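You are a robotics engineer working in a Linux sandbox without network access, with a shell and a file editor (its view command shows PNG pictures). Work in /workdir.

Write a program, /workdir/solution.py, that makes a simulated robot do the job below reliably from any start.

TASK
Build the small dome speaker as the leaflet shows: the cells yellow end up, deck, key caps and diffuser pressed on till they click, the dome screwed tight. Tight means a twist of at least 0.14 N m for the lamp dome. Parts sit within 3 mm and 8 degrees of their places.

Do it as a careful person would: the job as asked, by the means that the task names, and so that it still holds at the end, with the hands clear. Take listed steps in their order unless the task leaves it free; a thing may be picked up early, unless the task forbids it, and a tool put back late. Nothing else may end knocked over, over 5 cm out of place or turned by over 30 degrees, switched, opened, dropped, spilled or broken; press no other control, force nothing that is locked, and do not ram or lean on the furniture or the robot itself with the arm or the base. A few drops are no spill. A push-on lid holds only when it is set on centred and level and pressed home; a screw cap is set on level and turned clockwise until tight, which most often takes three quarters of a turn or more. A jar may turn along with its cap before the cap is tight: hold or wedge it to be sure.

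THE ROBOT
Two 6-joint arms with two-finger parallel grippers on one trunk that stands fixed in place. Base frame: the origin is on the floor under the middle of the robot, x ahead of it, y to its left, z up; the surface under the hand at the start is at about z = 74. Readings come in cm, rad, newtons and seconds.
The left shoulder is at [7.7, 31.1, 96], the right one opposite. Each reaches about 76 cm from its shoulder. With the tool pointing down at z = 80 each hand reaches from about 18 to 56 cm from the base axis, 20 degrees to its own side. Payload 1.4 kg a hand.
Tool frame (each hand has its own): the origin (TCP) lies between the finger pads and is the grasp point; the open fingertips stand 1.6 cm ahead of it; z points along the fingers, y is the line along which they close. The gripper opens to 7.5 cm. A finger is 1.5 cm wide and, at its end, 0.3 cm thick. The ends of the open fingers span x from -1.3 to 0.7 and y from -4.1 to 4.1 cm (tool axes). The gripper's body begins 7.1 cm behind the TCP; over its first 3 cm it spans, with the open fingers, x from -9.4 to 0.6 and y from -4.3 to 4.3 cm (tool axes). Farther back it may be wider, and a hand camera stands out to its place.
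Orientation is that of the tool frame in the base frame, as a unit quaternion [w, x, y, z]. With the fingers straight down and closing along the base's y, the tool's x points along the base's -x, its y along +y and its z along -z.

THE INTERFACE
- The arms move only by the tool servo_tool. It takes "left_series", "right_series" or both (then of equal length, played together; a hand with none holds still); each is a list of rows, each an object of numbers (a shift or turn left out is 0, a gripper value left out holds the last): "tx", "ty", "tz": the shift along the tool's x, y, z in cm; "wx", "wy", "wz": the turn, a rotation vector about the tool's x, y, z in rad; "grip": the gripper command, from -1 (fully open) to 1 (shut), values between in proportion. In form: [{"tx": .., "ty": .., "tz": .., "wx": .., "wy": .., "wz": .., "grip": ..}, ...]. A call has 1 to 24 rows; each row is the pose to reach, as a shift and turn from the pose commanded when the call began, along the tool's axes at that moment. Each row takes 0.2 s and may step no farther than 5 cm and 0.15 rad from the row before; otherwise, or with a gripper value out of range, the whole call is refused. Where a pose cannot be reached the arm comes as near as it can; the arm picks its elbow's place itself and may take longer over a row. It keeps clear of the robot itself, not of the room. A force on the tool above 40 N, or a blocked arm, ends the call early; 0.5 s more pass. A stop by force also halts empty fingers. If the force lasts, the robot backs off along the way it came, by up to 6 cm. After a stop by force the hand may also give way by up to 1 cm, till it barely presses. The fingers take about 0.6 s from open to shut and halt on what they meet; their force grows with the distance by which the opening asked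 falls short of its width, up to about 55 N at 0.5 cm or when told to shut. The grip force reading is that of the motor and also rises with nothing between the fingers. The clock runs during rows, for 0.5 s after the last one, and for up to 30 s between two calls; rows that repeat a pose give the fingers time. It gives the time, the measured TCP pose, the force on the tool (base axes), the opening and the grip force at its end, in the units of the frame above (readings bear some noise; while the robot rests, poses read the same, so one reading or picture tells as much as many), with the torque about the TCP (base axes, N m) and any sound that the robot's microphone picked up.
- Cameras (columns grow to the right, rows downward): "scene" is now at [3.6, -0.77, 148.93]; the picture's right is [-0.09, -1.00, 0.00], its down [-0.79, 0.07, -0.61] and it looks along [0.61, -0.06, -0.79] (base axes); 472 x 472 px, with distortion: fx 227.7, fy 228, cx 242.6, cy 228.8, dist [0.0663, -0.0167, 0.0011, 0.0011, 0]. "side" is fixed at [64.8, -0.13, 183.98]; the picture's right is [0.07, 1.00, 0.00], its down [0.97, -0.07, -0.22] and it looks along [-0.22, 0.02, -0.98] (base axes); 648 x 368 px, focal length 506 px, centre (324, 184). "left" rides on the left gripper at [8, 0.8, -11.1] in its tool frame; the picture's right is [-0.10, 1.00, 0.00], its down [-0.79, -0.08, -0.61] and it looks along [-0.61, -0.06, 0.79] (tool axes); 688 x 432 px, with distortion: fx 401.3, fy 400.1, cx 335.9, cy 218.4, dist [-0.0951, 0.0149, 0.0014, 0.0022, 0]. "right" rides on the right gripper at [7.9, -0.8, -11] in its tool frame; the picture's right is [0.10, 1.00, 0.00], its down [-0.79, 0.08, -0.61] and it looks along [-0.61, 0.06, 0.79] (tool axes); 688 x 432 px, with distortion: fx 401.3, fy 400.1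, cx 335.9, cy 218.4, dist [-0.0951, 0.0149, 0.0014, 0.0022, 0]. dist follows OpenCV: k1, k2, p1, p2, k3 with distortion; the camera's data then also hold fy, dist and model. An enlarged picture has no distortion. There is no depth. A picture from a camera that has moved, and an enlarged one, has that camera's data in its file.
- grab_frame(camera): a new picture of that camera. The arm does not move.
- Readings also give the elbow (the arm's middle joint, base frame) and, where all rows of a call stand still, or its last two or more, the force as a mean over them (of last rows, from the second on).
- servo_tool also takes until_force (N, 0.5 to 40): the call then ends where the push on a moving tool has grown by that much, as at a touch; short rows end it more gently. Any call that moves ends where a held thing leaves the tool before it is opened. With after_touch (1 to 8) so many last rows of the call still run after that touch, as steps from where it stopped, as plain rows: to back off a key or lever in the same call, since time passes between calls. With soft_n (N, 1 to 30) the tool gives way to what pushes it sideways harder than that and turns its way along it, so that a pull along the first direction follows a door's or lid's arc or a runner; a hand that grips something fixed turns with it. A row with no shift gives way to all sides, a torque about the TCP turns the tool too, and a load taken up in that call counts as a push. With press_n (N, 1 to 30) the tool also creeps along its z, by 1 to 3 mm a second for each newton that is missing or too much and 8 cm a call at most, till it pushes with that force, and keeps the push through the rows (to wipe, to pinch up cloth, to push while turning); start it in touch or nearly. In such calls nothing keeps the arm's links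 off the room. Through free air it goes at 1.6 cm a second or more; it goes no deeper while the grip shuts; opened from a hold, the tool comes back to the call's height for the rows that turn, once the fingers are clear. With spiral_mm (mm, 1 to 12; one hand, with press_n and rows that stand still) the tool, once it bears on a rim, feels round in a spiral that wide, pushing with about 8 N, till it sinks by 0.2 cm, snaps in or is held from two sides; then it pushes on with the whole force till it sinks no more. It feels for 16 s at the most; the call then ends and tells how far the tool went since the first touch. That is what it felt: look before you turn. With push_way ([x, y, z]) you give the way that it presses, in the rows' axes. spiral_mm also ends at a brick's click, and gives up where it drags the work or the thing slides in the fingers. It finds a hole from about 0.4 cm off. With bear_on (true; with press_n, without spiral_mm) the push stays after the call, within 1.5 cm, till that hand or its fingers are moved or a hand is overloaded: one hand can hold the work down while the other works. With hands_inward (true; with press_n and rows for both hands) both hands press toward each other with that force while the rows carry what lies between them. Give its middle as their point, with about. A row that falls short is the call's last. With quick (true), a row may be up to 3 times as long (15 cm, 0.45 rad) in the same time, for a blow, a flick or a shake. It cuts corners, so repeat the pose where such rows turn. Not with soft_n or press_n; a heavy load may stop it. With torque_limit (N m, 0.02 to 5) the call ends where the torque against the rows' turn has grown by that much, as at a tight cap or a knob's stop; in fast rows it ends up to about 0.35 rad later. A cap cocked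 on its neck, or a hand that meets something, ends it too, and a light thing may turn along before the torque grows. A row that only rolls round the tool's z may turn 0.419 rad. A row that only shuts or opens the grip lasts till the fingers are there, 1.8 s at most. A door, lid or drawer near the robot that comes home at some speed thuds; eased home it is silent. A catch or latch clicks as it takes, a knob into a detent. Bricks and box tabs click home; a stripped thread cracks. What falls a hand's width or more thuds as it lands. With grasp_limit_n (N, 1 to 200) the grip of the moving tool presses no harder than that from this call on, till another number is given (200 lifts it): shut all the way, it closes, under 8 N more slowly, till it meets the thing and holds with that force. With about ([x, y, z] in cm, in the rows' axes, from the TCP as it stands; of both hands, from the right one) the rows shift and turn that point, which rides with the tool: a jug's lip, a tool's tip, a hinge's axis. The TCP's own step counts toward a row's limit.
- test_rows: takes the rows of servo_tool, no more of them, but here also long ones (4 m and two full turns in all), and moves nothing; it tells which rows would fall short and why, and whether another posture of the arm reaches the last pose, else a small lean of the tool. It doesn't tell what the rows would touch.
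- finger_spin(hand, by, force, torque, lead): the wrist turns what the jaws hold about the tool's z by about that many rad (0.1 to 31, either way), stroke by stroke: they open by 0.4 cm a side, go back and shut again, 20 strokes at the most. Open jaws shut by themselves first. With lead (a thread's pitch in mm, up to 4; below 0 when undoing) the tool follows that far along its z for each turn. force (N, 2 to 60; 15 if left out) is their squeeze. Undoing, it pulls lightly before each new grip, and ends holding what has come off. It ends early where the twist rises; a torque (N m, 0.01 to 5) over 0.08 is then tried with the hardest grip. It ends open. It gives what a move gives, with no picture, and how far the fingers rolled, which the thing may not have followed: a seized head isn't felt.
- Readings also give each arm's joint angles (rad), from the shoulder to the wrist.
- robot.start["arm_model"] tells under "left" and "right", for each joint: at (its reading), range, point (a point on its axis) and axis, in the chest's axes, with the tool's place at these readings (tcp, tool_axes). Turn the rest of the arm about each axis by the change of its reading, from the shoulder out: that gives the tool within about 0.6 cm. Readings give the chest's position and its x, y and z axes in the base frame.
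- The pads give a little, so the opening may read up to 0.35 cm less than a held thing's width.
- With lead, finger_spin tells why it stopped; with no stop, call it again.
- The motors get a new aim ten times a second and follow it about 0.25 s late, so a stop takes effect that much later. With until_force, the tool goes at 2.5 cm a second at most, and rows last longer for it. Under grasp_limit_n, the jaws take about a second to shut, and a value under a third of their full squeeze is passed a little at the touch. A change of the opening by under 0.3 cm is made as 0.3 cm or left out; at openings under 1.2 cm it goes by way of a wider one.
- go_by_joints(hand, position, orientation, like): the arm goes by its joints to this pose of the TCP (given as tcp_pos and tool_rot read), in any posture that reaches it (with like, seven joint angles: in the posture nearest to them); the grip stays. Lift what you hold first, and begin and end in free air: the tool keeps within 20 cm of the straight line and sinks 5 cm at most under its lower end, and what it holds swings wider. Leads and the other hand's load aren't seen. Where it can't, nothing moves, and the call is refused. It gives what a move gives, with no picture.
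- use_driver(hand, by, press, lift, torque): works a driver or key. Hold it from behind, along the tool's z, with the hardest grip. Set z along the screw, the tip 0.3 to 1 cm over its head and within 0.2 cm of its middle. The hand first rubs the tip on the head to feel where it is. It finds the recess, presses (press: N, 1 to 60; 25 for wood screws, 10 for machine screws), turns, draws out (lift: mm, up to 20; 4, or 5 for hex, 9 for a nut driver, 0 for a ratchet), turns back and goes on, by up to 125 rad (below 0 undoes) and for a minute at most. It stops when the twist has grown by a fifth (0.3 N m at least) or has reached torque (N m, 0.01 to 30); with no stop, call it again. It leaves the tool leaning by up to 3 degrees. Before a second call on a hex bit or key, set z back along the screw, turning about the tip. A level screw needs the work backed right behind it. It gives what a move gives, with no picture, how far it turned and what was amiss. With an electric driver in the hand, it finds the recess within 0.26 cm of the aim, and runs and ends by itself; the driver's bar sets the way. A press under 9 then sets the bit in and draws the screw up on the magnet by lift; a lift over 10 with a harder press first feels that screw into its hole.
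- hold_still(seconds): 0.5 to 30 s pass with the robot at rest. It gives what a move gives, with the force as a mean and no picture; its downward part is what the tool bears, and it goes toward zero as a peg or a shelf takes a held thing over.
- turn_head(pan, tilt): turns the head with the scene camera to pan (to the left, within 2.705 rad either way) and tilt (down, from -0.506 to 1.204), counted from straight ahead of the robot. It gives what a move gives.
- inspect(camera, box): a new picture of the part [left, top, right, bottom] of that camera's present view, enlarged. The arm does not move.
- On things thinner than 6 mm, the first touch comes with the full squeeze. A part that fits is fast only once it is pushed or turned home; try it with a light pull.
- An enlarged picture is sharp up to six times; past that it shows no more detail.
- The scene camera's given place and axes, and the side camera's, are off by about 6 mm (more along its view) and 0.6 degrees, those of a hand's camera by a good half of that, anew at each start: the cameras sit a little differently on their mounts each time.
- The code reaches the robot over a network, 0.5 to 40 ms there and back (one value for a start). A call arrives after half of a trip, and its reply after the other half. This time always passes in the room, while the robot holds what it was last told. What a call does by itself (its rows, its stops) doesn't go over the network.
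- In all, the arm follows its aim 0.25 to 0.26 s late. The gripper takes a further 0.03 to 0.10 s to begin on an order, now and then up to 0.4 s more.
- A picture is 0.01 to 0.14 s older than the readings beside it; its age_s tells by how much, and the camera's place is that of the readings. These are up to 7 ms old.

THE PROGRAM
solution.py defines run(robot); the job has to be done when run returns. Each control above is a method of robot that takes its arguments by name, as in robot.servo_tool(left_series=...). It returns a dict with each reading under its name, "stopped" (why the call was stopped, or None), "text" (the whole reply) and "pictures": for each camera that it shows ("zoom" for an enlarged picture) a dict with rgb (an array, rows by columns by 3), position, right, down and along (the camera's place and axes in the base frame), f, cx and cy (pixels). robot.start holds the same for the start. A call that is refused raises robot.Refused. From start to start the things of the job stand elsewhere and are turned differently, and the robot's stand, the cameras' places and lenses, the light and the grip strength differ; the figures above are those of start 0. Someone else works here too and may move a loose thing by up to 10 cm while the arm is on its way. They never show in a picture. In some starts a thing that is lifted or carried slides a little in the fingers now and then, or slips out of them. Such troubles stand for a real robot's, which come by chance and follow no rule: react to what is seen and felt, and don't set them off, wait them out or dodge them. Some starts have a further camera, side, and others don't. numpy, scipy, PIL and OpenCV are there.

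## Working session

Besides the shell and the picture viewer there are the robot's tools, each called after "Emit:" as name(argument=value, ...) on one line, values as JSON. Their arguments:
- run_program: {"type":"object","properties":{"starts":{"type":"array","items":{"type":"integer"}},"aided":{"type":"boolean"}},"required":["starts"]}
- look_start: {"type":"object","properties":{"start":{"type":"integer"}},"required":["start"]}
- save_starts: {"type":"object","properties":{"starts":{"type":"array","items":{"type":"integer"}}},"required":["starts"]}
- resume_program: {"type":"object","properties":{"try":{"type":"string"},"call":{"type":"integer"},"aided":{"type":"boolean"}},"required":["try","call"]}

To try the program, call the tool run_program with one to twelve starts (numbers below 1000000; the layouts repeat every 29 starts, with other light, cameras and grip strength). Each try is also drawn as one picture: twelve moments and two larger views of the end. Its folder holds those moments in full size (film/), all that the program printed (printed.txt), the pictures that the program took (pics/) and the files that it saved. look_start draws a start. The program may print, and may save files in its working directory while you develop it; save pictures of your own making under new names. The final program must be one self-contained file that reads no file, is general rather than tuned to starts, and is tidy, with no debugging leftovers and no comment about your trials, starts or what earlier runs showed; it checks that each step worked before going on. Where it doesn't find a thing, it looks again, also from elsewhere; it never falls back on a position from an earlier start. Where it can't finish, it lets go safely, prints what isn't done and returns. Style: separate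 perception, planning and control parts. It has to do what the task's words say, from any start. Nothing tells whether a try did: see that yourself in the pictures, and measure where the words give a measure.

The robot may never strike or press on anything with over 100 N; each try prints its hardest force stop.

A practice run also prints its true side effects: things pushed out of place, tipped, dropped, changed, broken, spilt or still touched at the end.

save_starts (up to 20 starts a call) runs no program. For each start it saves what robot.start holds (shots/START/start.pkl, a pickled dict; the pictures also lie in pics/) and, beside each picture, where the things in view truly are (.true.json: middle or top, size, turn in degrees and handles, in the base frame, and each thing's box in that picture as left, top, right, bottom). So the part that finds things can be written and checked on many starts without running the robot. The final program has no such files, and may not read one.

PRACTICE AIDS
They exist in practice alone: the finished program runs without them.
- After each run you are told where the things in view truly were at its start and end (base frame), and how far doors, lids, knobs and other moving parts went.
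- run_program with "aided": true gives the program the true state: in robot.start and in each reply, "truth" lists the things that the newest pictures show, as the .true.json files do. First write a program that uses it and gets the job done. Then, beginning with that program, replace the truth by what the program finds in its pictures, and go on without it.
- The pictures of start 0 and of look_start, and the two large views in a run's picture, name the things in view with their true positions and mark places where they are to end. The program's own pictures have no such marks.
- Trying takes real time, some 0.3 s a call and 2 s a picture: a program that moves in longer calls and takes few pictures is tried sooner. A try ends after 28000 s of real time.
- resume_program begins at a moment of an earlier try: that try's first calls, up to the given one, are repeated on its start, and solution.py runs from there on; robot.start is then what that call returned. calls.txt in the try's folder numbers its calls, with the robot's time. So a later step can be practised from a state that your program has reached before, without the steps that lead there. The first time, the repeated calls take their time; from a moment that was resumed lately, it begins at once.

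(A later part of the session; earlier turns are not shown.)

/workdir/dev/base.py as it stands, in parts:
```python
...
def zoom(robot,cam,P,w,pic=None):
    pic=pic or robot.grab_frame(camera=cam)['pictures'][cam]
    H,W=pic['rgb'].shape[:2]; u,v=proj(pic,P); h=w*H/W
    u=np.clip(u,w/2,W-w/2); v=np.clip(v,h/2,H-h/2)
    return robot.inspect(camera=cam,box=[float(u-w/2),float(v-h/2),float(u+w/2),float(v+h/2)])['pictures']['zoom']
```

```bash
cd /workdir; cat src/50_build.py
```

```text
# ======================================================================
# The assembly
# ======================================================================

PARKING = {"left": pose((25, 45, 98), hand_rotation(0.6, 0)), "right": pose((24, -48, 98), hand_rotation(-0.7, 0))}
SEARCH_ORDER = ("board", "foot", "grille", "driver", "deck", "dome", "cell", "spacer", "red key cap",
                "yellow key cap", "diffuser")
GRIP_FORCE = 200
TIGHT, TIGHT_ENOUGH = 0.30, 0.22      # N m as read: 0.14 and room for the friction of the thread and the wrist
ATTEMPTS, STROKES = 12, 9


class Assembly:
    def __init__(self, robot):
        self.world = World(robot)
        self.arms = {side: Arm(self.world, side) for side in PARKING}
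        self.foot = self.world.foot

    def other(self, arm):
        return next(each for each in self.arms.values() if each is not arm)

    def arm_for(self, part):
        """The nearer arm, unless the part has been beyond it."""
        return min(self.arms.values(), key=lambda arm: np.hypot(*(part.middle()[:2] - arm.hand.kinematics.base))
                   + 30 * part.beyond.count(arm.hand))

    def guides(self):
        """The parts of the speaker that show where the next part has to go, the topmost first."""
        done = {each.name: each for each in self.world.parts if each.done}
        names = (("deck", "grille") if "deck" in done else ("grille", "driver", "foot") if "grille" in done
                 else ("driver", "board", "foot"))
        return [done[name] for name in names if name in done]

    # ---- finding things

    def park(self, but=None):
        for side, arm in self.arms.items():
            if arm is not but:
                arm.travel(PARKING[side])

    def survey(self):
        """Checks with the head camera where the speaker and the loose parts are; returns those that had gone."""
        world = self.world
        self.park()
        views = world.head_views()
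        loose = [part for part in world.parts if not part.done and part.parent in (None, world.table)]
        parts = [world.speaker()] * self.foot.done + sorted(loose, key=lambda part: SEARCH_ORDER.index(part.name))
        gone = [part for part in parts if not (part.is_known() and world.is_still_there(part, views))]
        for part in gone:
            part.lose()
        for part in gone:
            world.find(part, views)
        return gone

    def search(self, part):
        """Looks over the table for a part with the hands' cameras, first where it last was."""
        world = self.world
        spots = [(x, side * y) for side in (1, -1) for x, y in ((32, 8), (50, 10), (50, 30), (50, 48), (32, 32))]
        if part.last_pose is not None:
            last = part.last_pose[:2, 3]
            spots = sorted([last] + spots, key=lambda spot: np.hypot(*(spot - last)))
        for x, y in spots:
            arm = self.arms["left" if y > 0 else "right"]
            if not world.held_by(arm.hand):
                self.park(but=arm)
                view = plan_view(world, arm.hand, np.array([x, y, TABLE]), 38, 0.0, 15 * DEG)
                if view is not None:
                    arm.travel(view, FULL_GAP)
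                    if world.find(part, [world.overview(arm.hand)], least_merit=0.35):
                        return
        raise Trouble(f"the {part.name} is nowhere to be seen")

    def aim_camera(self, arm, part, turn, tilt, gap):
        distance = np.clip(4.4 * np.hypot(part.shape.radius, part.shape.height / 2), 19, 31)
        view = plan_view(self.world, arm.hand, part.middle(), distance, turn, tilt)
        if view is None:
            raise OutOfReach(arm.hand, f"see the {part.name} from nearby")
        arm.travel(view, gap)
        if not arm.hand.has_seen_fingers:
            self.world.look_at_fingers(arm.hand)

    def examine(self, arm, part, turn=0.0, tilt=20 * DEG, gap=None):
        """Looks at a part from nearby: from two sides if it has fallen, from others if it has not been there."""
        lead, is_there = part.middle(), True
        turn += (0, 50, -50)[len(part.false_leads) % 3] * DEG
        if part.has_fallen:
            self.aim_camera(arm, part, turn + (-50 if turn > 0 else 50) * DEG, tilt, gap)
            is_there = self.world.look_how_it_rests(arm.hand, part)
        if is_there:
            self.aim_camera(arm, part, turn, tilt, gap)
        if not (is_there and self.world.look(arm.hand, part, match_any_heading)):
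            part.false_leads.append(lead)
            part.lose()
            raise Trouble(f"the {part.name} is not where it was")
        part.has_fallen = part.lean > 0

    def calibrate(self, arm):
        """Looks at the foot from several sides, which shows how far the joints lie from their readings."""
        for turn, tilt in ((0, 35), (35, 20), (-35, 20)):
            self.examine(arm, self.foot, turn * DEG, tilt * DEG)

    def watch(self, arm):
        """Sets a hand where its camera has the speaker in view, out of the other hand's way."""
        side = 1 if arm.hand.side == "right" else -1
        middle = apply(self.foot.pose(), (0, 0, 8))
        for heading, distance in product((65, 75, 55, 85), (40, 36, 44)):
            tool = view_pose(middle, hand_rotation(side * heading * DEG, 40 * DEG), distance, 20 * DEG)
            if strain(arm.hand, tool) < 3:
                if np.linalg.norm(difference(arm.hand.pose(), tool)[:3]) > 3:
                    arm.travel(tool, FULL_GAP)
                return

    # ---- taking and setting down

    def grasp(self, arm, part, grip):
        """Brings the open jaws down around a part, looking on the way, and shuts them."""
        world, hand, expected = self.world, arm.hand, part.middle()
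        width, depth = part.width(grip), part.depth(part.pose() @ grip)
        part.misses.append(heading_of(part.pose() @ grip))
        arm.travel(shifted(part.pose() @ grip, (0, 0, depth + 1.3)), opening(width, TAKE_SPARE))
        for height in (depth + 0.1, 0):
            if not world.look(hand, part) or np.linalg.norm(part.middle() - expected) > 1.2:
                raise Trouble(f"the {part.name} is not under the hand")
            arm.steer(part.pose() @ grip, FINGERTIP)
            if arm.lower(part.pose() @ grip, FINGERTIP, height) > height + 0.2:
                raise Trouble(f"the fingers were held up over the {part.name}")
        arm.clamp(GRIP_FORCE)
        if not self.holds(hand, width) or hand.gap > width + 0.07:
            raise Trouble(f"the jaws did not shut on the {part.name}")
        part.misses.pop()

    def take(self, arm, part, transfer):
        if transfer is None:
            raise OutOfReach(arm.hand, f"take the {part.name}")
        self.grasp(arm, part, transfer.grip)
        self.world.hold(part, arm.hand, transfer.grip)
        arm.rise(2.0)
        self.check_hold(arm.hand, part)
        self.world.look(arm.hand, part)

    @staticmethod
    def holds(hand, width):
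        return hand.gap > max(width - 0.45, 0.15)

    def check_hold(self, hand, part):
        if not self.holds(hand, part.width()):
            self.world.drop(part)
            raise Trouble(f"the {part.name} slipped out of the fingers")

    def let_go(self, arm, part):
        arm.ease()
        arm.set_gap(opening(part.width(), LEAVE_SPARE))

    def set_down(self, arm, part, place):
        """Sets the part in a hand down on the table."""
        world, hand = self.world, arm.hand
        arm.travel(shifted(place @ inverse(part.local()), (0, 0, 2.2)))
        self.check_hold(hand, part)
        part.doubt(0.1, 0.02, 0.1, 0.01, 0.04, 0.01)
        world.look(hand, part)
        arm.lower(place @ inverse(part.local()), part.local()[:3, 3], -1.0)
        rest = part.shape.at_rest(part.pose(), world.level())
        self.let_go(arm, part)
        world.rest(part, rest, 0.3, 0.05)
        part.misses.clear()
        arm.rise(min(part.depth(hand.pose()), 3) + 1.5)
        world.look(hand, part)

    def move(self, arm, part, transfer):
        self.take(arm, part, transfer)
        self.set_down(arm, part, transfer.goal)

    def stand_up(self, arm, part):
        """Brings a fallen part to a free spot and there stands it up, a quarter turn at a time."""
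        transfer = plan_clearing(self.world, arm.hand, part)
        for _ in range(5):
            self.move(arm, part, transfer)
            self.examine(arm, part)
            if not part.has_fallen:
                return
            transfer = plan_righting(self.world, arm.hand, part) or plan_clearing(self.world, arm.hand, part)
        raise Trouble(f"the {part.name} does not stay standing")

    def bring_foot(self, foot):
        """Sets the foot down where both hands can work on it."""
        arm = self.arm_for(foot)
        self.calibrate(arm)
        self.move(arm, foot, plan_transfer(self.world, arm.hand, foot, sites(self.world)))
        self.watch(arm)
        self.calibrate(self.other(arm))

    # ---- fitting

    def align(self, arm, part):
        """Looks at a part and the speaker with both hands' cameras; tells whether the part was seen."""
        world, guides = self.world, self.guides()
        hands = arm.hand, self.other(arm).hand
        views = [world.picture_of(hand, [part, guides[0]]) for hand in hands]

        def sightings(parts, wide):
            return [world.sight(hand.camera, view, each, wide=wide)
                    for each in parts for hand, view in zip(hands, views)]

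        if sum(sightings(guides, False)) <= 0 and sum(sightings(guides, True)) <= 0:
            self.foot.lose()
            raise Trouble("the speaker is not where it was")
        world.sight_fingers(hands[1].camera, views[1], hands[0])
        return max(sightings([part], True)) > 0

    def insert(self, arm, part, planned):
        """Brings the part in a hand down on its seat, with the tool about as planned."""
        world, hand, design = self.world, arm.hand, part.design

        def goal():
            seat = world.seat(part)
            if not design.keyed:
                seat = seat @ upright(0, 0, 0, yaw_of(inverse(seat) @ planned @ part.local()))
            return seat @ inverse(part.local())

        headroom, expected = world.headroom(part), world.seat(part)
        final = [design.entry + 0.5, design.entry - 0.35]
        stages = [headroom + 0.5, *final] if headroom > design.entry + 1 else final
        arm.travel(shifted(goal(), (0, 0, headroom + 1.8)))
        self.check_hold(hand, part)
        for _ in range(4):
            part.doubt(0.1, 0.02, 0.1, 0.01, 0.04, 0.01)
            for height in stages:
                self.align(arm, part)
                if np.linalg.norm((world.seat(part) - expected)[:3, 3]) > 2:
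                    raise Trouble("the speaker has been moved")
                arm.steer(goal(), part.local()[:3, 3])
                left = arm.lower(goal(), part.local()[:3, 3], height)
                self.check_hold(hand, part)
                if left > height + 0.15:
                    break
            else:
                left = arm.lower(goal(), part.local()[:3, 3], -0.6, gain=0.3)
                if left < design.proud + 0.2:
                    return
            arm.ease()
            arm.rise(max(design.entry - left, 0) + 1.0)
            stages = [left + 0.5, *final] if left > final[0] else final
            self.foot.doubt(0.1, 0.1, 0, 0, 0, 0.02)
        raise Trouble(f"the {part.name} does not go on")

    def fit(self, part):
        world, design = self.world, part.design
        arm = self.arm_for(part)
        self.watch(self.other(arm))
        self.examine(arm, part, gap=opening(design.width, TAKE_SPARE))
        if part.is_astray() and self.align(arm, part) and part.is_seated(design.proud) and not design.clicks:
            return
        if part.has_fallen:
            self.stand_up(arm, part)
        transfer = plan_transfer(world, arm.hand, part, seats(world, part))
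        if transfer is None:
            self.move(arm, part, plan_transfer(world, arm.hand, part, free_spots(world, arm.hand, part, 0.0)))
            raise OutOfReach(arm.hand, f"bring the {part.name} to its seat in one grip")
        self.take(arm, part, transfer)
        arm.heard = ""
        self.insert(arm, part, transfer.goal @ transfer.grip)
        if design.clicks and not arm.press(part.local()[:3, 3], range(4, 31, 3), lambda: "snap" in arm.heard):
            raise Trouble(f"the {part.name} does not click")
        place = part.pose()
        self.let_go(arm, part)
        world.settle(part, place)
        arm.rise(design.entry + 2.5)
        seen = self.align(arm, part)
        if not design.clicks and not (seen and part.is_seated(design.proud)):
            part.has_fallen = True
            raise Trouble(f"the {part.name} does not sit in its place")

    def tighten(self, dome):
        """Screws the dome down stroke by stroke. Pushing on it keeps the speaker from turning along."""
        world = self.world
        arm = self.arm_for(dome)
        self.watch(self.other(arm))
        push, most_push = 20, 26
        for _ in range(STROKES):
            grip, sweep = plan_stroke(world, arm.hand, dome)
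            if sweep < 20 * DEG:
                raise OutOfReach(arm.hand, "turn the dome")
            self.grasp(arm, dome, grip)
            heading = yaw_of(self.foot.pose())
            twist = arm.twist(dome.middle(), sweep, push, TIGHT)
            arm.set_gap(FULL_GAP)
            arm.rise(dome.depth(arm.hand.pose()) + 1.5)
            self.foot.doubt(0.3, 0.3, 0, 0, 0, 0.1)
            dome.doubt(0, 0, 0.2, 0, 0, 0)
            world.look(self.other(arm).hand, world.speaker(), match_any_heading)
            if not self.align(arm, dome):
                raise Trouble("the dome is not on the deck")
            turned_along = abs(wrap(yaw_of(self.foot.pose()) - heading)) > 20 * DEG
            if dome.is_seated() and twist >= (TIGHT_ENOUGH if turned_along and push == most_push else TIGHT):
                return
            if turned_along:
                push = most_push
        raise Trouble("the dome does not get tight")

    # ---- the whole job

    def relax(self):
        """Ends all pushing, and opens the jaws that carry no part."""
        for arm in self.arms.values():
            arm.ease()
            part = self.world.held_by(arm.hand)
            if part and not self.holds(arm.hand, part.width()):
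                self.world.drop(part)
            if arm.hand.gripping and not self.world.held_by(arm.hand):
                arm.set_gap(min(arm.hand.gap + 1.0, FULL_GAP))

    def free_hands(self):
        """Sets down what the hands carry."""
        for arm in self.arms.values():
            if part := self.world.held_by(arm.hand):
                place = plan_spot(self.world, arm.hand, part)
                if place is None:
                    raise Trouble(f"there is no room for the {part.name}")
                self.set_down(arm, part, place)

    def recover(self, part):
        """Looks anew where the speaker and a part are, and empties the hands."""
        self.relax()
        if part.is_astray() and part.has_fallen:
            return
        speaker = self.world.speaker()
        if speaker in self.survey():
            if not speaker.is_known():
                self.search(speaker)
            arm = self.arm_for(speaker)
            self.examine(self.other(arm) if self.world.held_by(arm.hand) else arm, speaker)
            self.park()
        self.free_hands()
        if not part.is_known():
            part.has_fallen |= part.design.topples > 0
            self.search(part)

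    def attempt(self, step, part):
        """Tries a step till it works, looking anew after each failure. Returns the last trouble, or None."""
        last = None
        for _ in range(ATTEMPTS):
            try:
                if last or not part.is_known():
                    self.recover(part)
                step(part)
                part.done = True
                return None
            except (Trouble, np.linalg.LinAlgError, cv2.error) as trouble:
                last = trouble
            if isinstance(last, OutOfReach):
                part.beyond.append(last.hand)
        return last

    def withdraw(self):
        """Leaves the hands empty and clear of everything."""
        for action in (self.relax, self.free_hands) * 2 + (self.park,):
            try:
                action()
            except Trouble as trouble:
                print(f"While withdrawing, {trouble}.")

    def build(self):
        foot, *parts = self.world.parts
        steps = [("set the foot in reach", self.bring_foot, foot)]
        steps += [(f"fit the {part.name}", self.fit, part) for part in parts]
        steps += [("screw the dome tight", self.tighten, parts[-1])]
        while steps and not (trouble := self.attempt(*steps[0][1:])):
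            steps.pop(0)
        self.withdraw()
        if steps:
            print(f"Stopped because {trouble}. Not done: {', '.join(name for name, _, _ in steps)}.")
        else:
            print("The speaker is built.")


def run(robot):
    Assembly(robot).build()
```

View /workdir/dev/ends032.png

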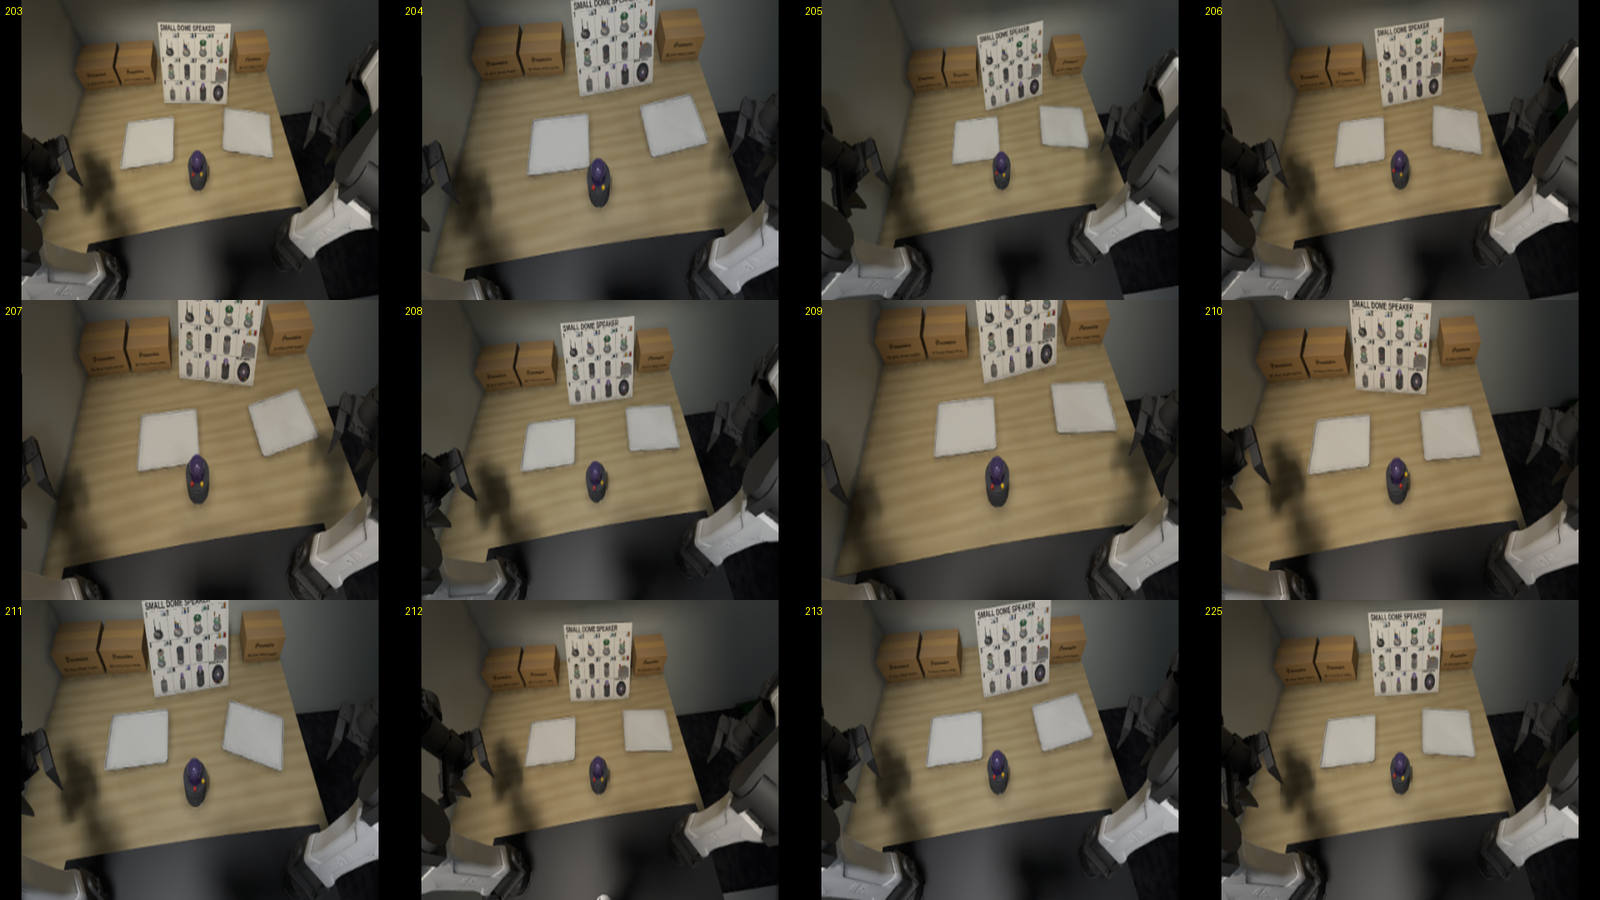

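```bash
cd /workdir; for s in 203 209 210 211 212 225; do echo $s; ls runs/032_start$s/pics | grep -c png; done; ls runs/032_start225/pics | grep png | head -120 | tr '\n' ' '; grep -nE "open\(|pickle|truth|\.json|start [0-9]|trial|debug|TODO" solution.py; grep -n "print(" solution.py
```

```text
203
173
209
186
210
173
211
173
212
182
225
173
000_left.png 000_right.png 000_scene.png 000_side.png 009_scene.png 010_zoom.png 011_zoom.png 012_zoom.png 013_zoom.png 014_zoom.png 015_zoom.png 016_zoom.png 020_zoom.png 021_zoom.png 025_zoom.png 029_zoom.png 036_zoom.png 043_zoom.png 055_zoom.png 062_zoom.png 073_zoom.png 084_zoom.png 085_zoom.png 089_zoom.png 093_zoom.png 098_zoom.png 1008_zoom.png 1009_zoom.png 1010_zoom.png 104_zoom.png 110_zoom.png 118_zoom.png 124_zoom.png 125_zoom.png 131_zoom.png 132_zoom.png 141_zoom.png 142_zoom.png 158_zoom.png 159_zoom.png 165_zoom.png 170_zoom.png 176_zoom.png 184_zoom.png 189_zoom.png 190_zoom.png 197_zoom.png 198_zoom.png 208_zoom.png 209_zoom.png 223_zoom.png 224_zoom.png 229_zoom.png 235_zoom.png 244_zoom.png 253_zoom.png 259_zoom.png 260_zoom.png 271_zoom.png 272_zoom.png 288_zoom.png 289_zoom.png 293_zoom.png 297_zoom.png 304_zoom.png 311_zoom.png 318_zoom.png 319_zoom.png 324_zoom.png 325_zoom.png 343_zoom.png 344_zoom.png 348_zoom.png 352_zoom.png 359_zoom.png 366_zoom.png 371_zoom.png 372_zoom.png 380_zoom.png 381_zoom.png 400_zoom.png 401_zoom.png 405_zoom.png 409_zoom.png 417_zoom.png 423_zoom.png 428_zoom.png 429_zoom.png 435_zoom.png 436_zoom.png 451_zoom.png 452_zoom.png 460_zoom.png 465_zoom.png 470_zoom.png 478_zoom.png 483_zoom.png 484_zoom.png 492_zoom.png 493_zoom.png 501_zoom.png 502_zoom.png 515_zoom.png 516_zoom.png 522_zoom.png 526_zoom.png 533_zoom.png 539_zoom.png 545_zoom.png 546_zoom.png 552_zoom.png 553_zoom.png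 571_zoom.png 572_zoom.png 578_zoom.png 582_zoom.png 588_zoom.png 594_zoom.png 600_zoom.png 601_zoom.png 701:    """Pulls each trial step onto the nearby edges; returns the best step, its score and its information.
737:        for reach, blur, trials, widths in ((24, 1.5, 150, (5, 4, 3, 3, 2, 2, 1.5, 1.5)),
747:            steps = random.normal(size=(trials, 6)) @ np.linalg.cholesky(scatter).T
892:    def support(outline, trial):
895:        return outline.peaks(trial, 1, 1.2, 1)[1][:, 0] @ outline.weights / (outline.weights.sum() + 10)
897:    trials = []
900:        trials += [(support(outline, core.frame @ upright(0, 0, 0, yaw)), yaw)
903:    for _, yaw in sorted(trials, reverse=True):
2237:                print(f"While withdrawing, {trouble}.")
2248:            print(f"Stopped because {trouble}. Not done: {', '.join(name for name, _, _ in steps)}.")
2250:            print("The speaker is built.")
```

```bash
cd /workdir; for d in runs/032_*; do echo "$d: head turns at calls: $(grep -E 'turn_head' $d/calls.txt | awk '{printf "%s(%ss) ", $1, $2}')  grab: $(grep -c grab_frame $d/calls.txt) other: $(awk '{print $4}' $d/calls.txt | sort | uniq -c | tr '\n' ' ')"; done; head -5 runs/032_start209/calls.txt
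python3 - <<'EOF'
from PIL import Image, ImageDraw
import glob, os
def sheet(start, lo, hi, out, cols=8, size=200):
    fs=sorted(glob.glob(f'/workdir/runs/032_start{start}/pics/*.png'), key=lambda f:int(os.path.basename(f).split('_')[0]))
    fs=[f for f in fs if lo<=int(os.path.basename(f).split('_')[0])<=hi]
    rows=(len(fs)+cols-1)//cols
    W=Image.new('RGB',(cols*size,rows*size))
    for i,f in enumerate(fs):
        im=Image.open(f).convert('RGB'); im.thumbnail((size,size))
        ImageDraw.Draw(im).text((3,3),os.path.basename(f)[:-4],fill=(255,255,0))
        W.paste(im,((i%cols)*size,(i//cols)*size))
    W.save(out); print(out,len(fs))
sheet(225,340,490,'/workdir/dev/s225.png')
EOF
```

```text
runs/032_start203: head turns at calls: 7(8.4s)   grab: 1 other:       1 grab_frame     168 inspect     788 servo_tool       1 turn_head 
runs/032_start204: head turns at calls: 7(8.7s)   grab: 1 other:       1 grab_frame     176 inspect     809 servo_tool       1 turn_head 
runs/032_start205: head turns at calls: 7(8.5s)   grab: 1 other:       1 grab_frame     168 inspect     822 servo_tool       1 turn_head 
runs/032_start206: head turns at calls: 7(9.6s)   grab: 1 other:       1 grab_frame     168 inspect     801 servo_tool       1 turn_head 
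runs/032_start207: head turns at calls: 8(9.1s)   grab: 1 other:       1 grab_frame     168 inspect     815 servo_tool       1 turn_head 
runs/032_start208: head turns at calls: 8(9.5s)   grab: 1 other:       1 grab_frame     168 inspect     822 servo_tool       1 turn_head 
runs/032_start209: head turns at calls: 7(8.2s)   grab: 1 other:       1 grab_frame     181 inspect     862 servo_tool       1 turn_head 
runs/032_start210: head turns at calls: 7(8.4s)   grab: 1 other:       1 grab_frame     168 inspect     777 servo_tool       1 turn_head 
runs/032_start211: head turns at calls: 7(8.3s)   grab: 1 other:       1 grab_frame     168 inspect     802 servo_tool       1 turn_head 
runs/032_start212: head turns at calls: 8(9.1s)   grab: 1 other:       1 grab_frame     177 inspect     826 servo_tool       1 turn_head 
runs/032_start213: head turns at calls: 7(10.0s)   grab: 1 other:       1 grab_frame     168 inspect     799 servo_tool       1 turn_head 
runs/032_start225: head turns at calls: 7(8.9s)   grab: 1 other:       1 grab_frame     168 inspect     795 servo_tool       1 turn_head 
1 0.8 s servo_tool
2 1.5 s servo_tool
3 3.5 s servo_tool
4 4.2 s servo_tool
5 6.4 s servo_tool
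/workdir/dev/s225.png 28
```

View /workdir/dev/s225.png

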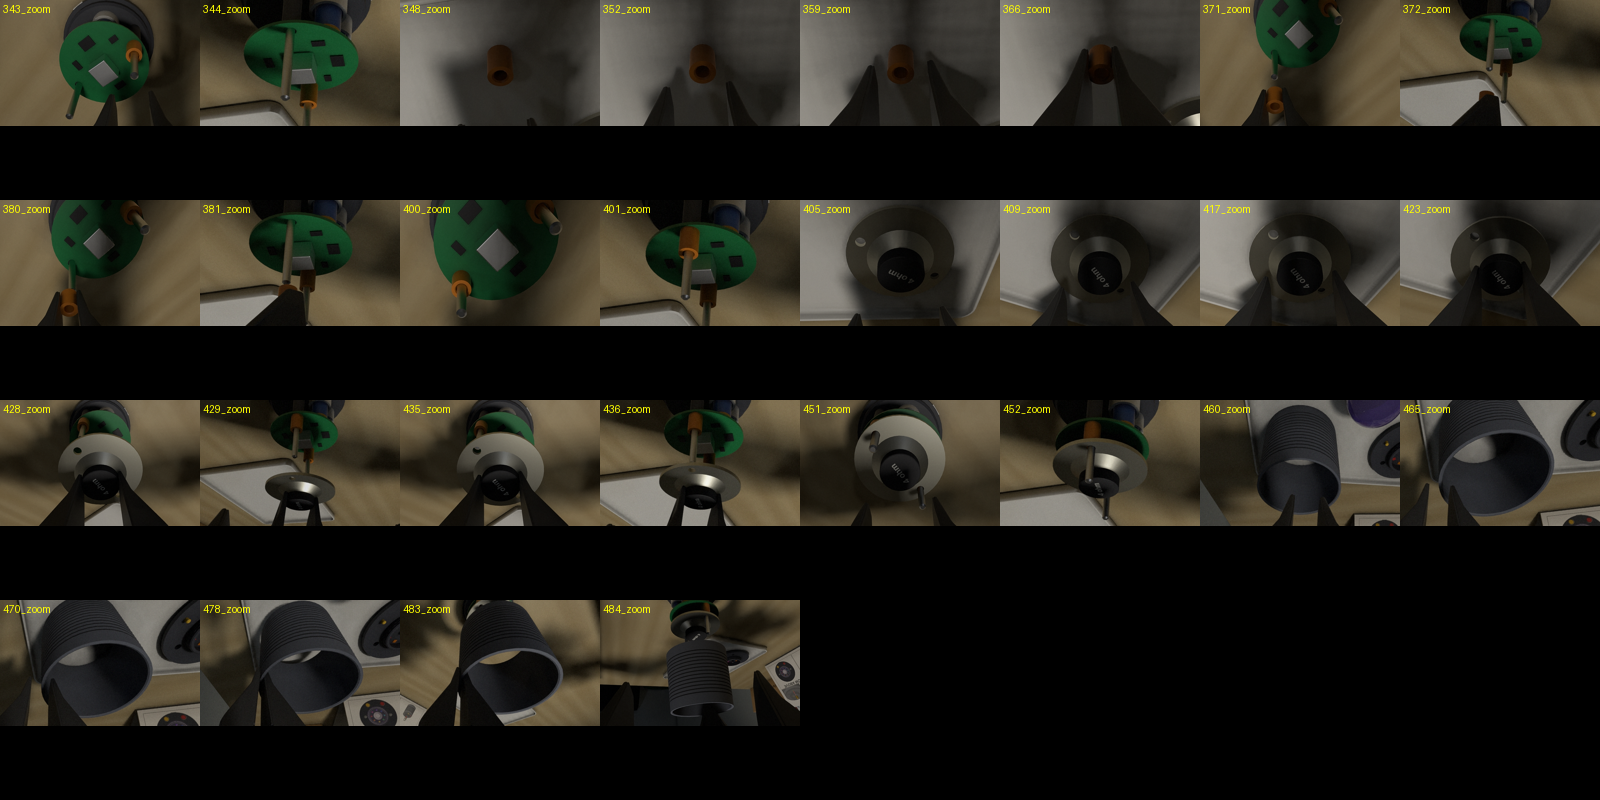

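```bash
cd /workdir; python3 - <<'EOF'
from PIL import Image, ImageDraw
import glob, os, itertools
def pattern(s):
    rows=[l.split() for l in open(f'/workdir/runs/032_start{s}/calls.txt')]
    out=[]
    for k,g in itertools.groupby(rows,key=lambda r:r[3]):
        g=list(g)
        if k=='inspect': out.append((len(g),int(g[0][0])))
    return out
ref=pattern(203); print('203',''.join(str(min(n,9)) for n,_ in ref))
for s in (204,209,212):
    p=pattern(s); print(s,''.join(str(min(n,9)) for n,_ in p))
    i=next((i for i,(a,b) in enumerate(zip(ref,p)) if a[0]!=b[0]),None)
    print('   first difference at group',i, p[i] if i is not None else None)
def sheet(start, out, cols=14, w=140,h=90):
    fs=sorted(glob.glob(f'/workdir/runs/032_start{start}/pics/*zoom.png'), key=lambda f:int(os.path.basename(f).split('_')[0]))
    rows=(len(fs)+cols-1)//cols
    W=Image.new('RGB',(cols*w,rows*h))
    for i,f in enumerate(fs):
        im=Image.open(f).convert('RGB'); im.thumbnail((w,h))
        ImageDraw.Draw(im).text((3,3),os.path.basename(f).split('_')[0],fill=(255,255,0))
        W.paste(im,((i%cols)*w,(i//cols)*h))
    W.save(out)
for s in (204,209,212): sheet(s,f'/workdir/dev/s{s}.png')
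EOF
```

```text
203 7211111112111111222211112222111122211112221111222111122211112222111122211112221111222111122211112222113113113113
204 721111111211111122221111222211112221111222171111222111122211112222111122211112221111222111122211112222113113113113
   first difference at group 43 (7, 308)
209 721111111211111122221111222211112221111222111122222111122211112222111122211112221171111222111122211112222113113113113
   first difference at group 49 (2, 372)
212 7211111112111111222211112222117111122211112221111222111122211112222111122211112221111222111122211112222113113113113
   first difference at group 30 (7, 233)
```

View /workdir/dev/s209.png

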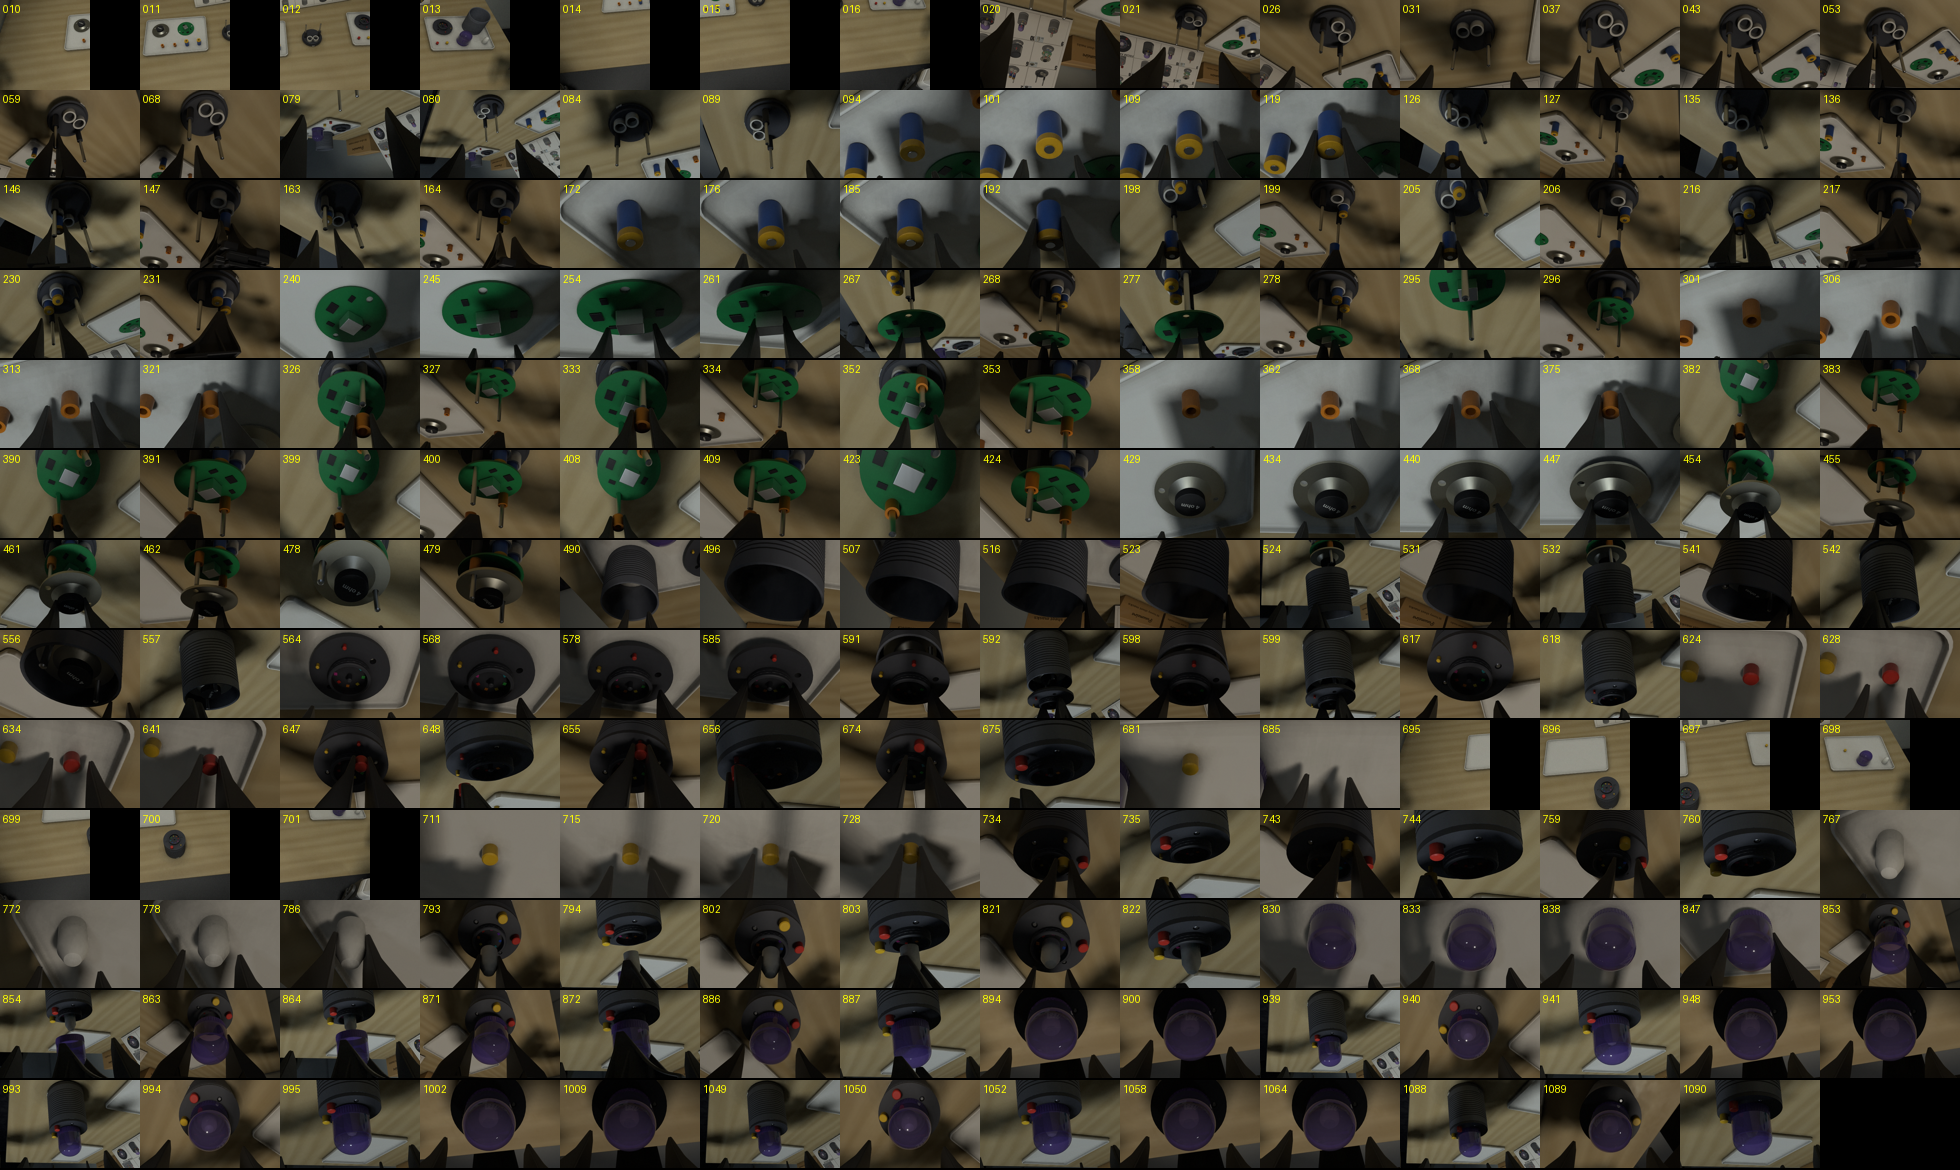

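```bash
cd /workdir; python3 - <<'EOF'
from PIL import Image, ImageDraw
import glob, os
def row(start, lo, hi):
    fs=sorted(glob.glob(f'/workdir/runs/032_start{start}/pics/*zoom.png'), key=lambda f:int(os.path.basename(f).split('_')[0]))
    return [(start,f) for f in fs if lo<=int(os.path.basename(f).split('_')[0])<=hi]
A=row(204,300,365); B=row(212,232,290)
cols=8; w,h=240,160
rowsA=(len(A)+cols-1)//cols; rowsB=(len(B)+cols-1)//cols
W=Image.new('RGB',(cols*w,(rowsA+rowsB)*h))
for off,L in ((0,A),(rowsA,B)):
    for i,(s,f) in enumerate(L):
        im=Image.open(f).convert('RGB'); im.thumbnail((w,h))
        ImageDraw.Draw(im).text((3,3),f"{s}:"+os.path.basename(f).split('_')[0],fill=(255,255,0))
        W.paste(im,((i%cols)*w,(off+i//cols)*h))
W.save('/workdir/dev/s2.png')
EOF
```

```text
(no output)
```

View /workdir/dev/s2.png

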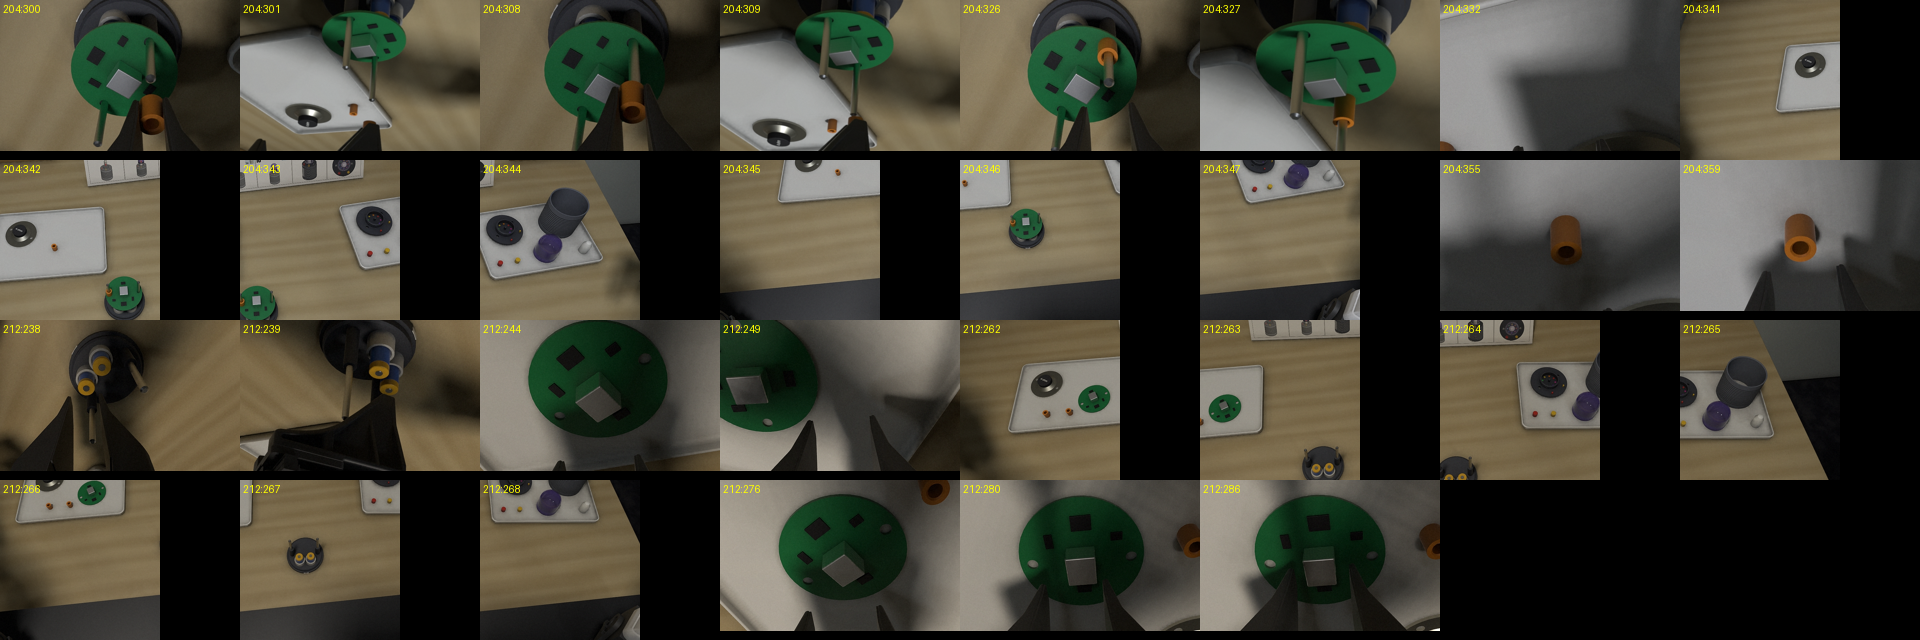

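```bash
cd /workdir; ls runs | sed 's/_start.*//' | uniq -c | tr '\n' ';'; echo; for d in runs/027_*; do echo "$d: $(tail -1 $d/printed.txt | cut -c1-150)"; done; for d in runs/*; do if [ -f $d/solution.py ] && ! grep -q truth $d/solution.py; then echo "no-truth build: $d"; fi; done | grep -v -E "027_|032_"; for d in runs/00[1-6]_*; do echo "$d calls=$(wc -l < $d/calls.txt) lines=$(wc -l < $d/solution.py) | $(tail -1 $d/printed.txt | cut -c1-100)"; done; cmp solution.py runs/032_start225/solution.py && echo "final file is the one that ran"
```

```text
      1 002;      1 003;      1 004;      1 005;      1 006;      1 007;      3 008;      3 009;      8 010;      3 011;      3 012;     12 013;      1 014;      2 015;      6 016;     12 017;     12 018;      1 019;     12 020;     12 021;     12 022;     12 023;     12 024;     12 026;     12 027;     12 029;     12 030;     12 031;     12 032;
runs/027_start107: The speaker is built.
runs/027_start140: The speaker is built.
runs/027_start173: The speaker is built.
runs/027_start20: The speaker is built.
runs/027_start21: The speaker is built.
runs/027_start22: Stopped because the deck is nowhere to be seen. Not done: fit the deck, fit the red key cap, fit the yellow key cap, fit the diffuser, fit the dome, s
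runs/027_start23: The speaker is built.
runs/027_start24: The speaker is built.
runs/027_start25: The speaker is built.
runs/027_start26: The speaker is built.
runs/027_start27: The speaker is built.
runs/027_start28: The speaker is built.
no-truth build: runs/002_start0
no-truth build: runs/003_start7
no-truth build: runs/005_start7
no-truth build: runs/009_start0
no-truth build: runs/009_start1
no-truth build: runs/009_start2
runs/002_start0 calls=8 lines=15 | ['Refused', 'start']
runs/003_start7 calls=11 lines=43 | 2.69 times; it has an f, cx and cy of its own {'position': array([ 21.57, -36.31, 105.08]), 'right':
runs/004_start7 calls=12 lines=51 | [{'name': 'speaker leaflet', 'centre': [79.9, -0.2, 87.3], 'size': [42.0, 19.3, 26.5], 'yaw': -98.0,
runs/005_start7 calls=58 lines=93 | head pan, tilt: [0.017, 1.051]
runs/006_start0 calls=111 lines=105 | right speaker foot [ 45.838 -15.387  84.092] [ 42.438 -27.068  90.096]
final file is the one that ran
```

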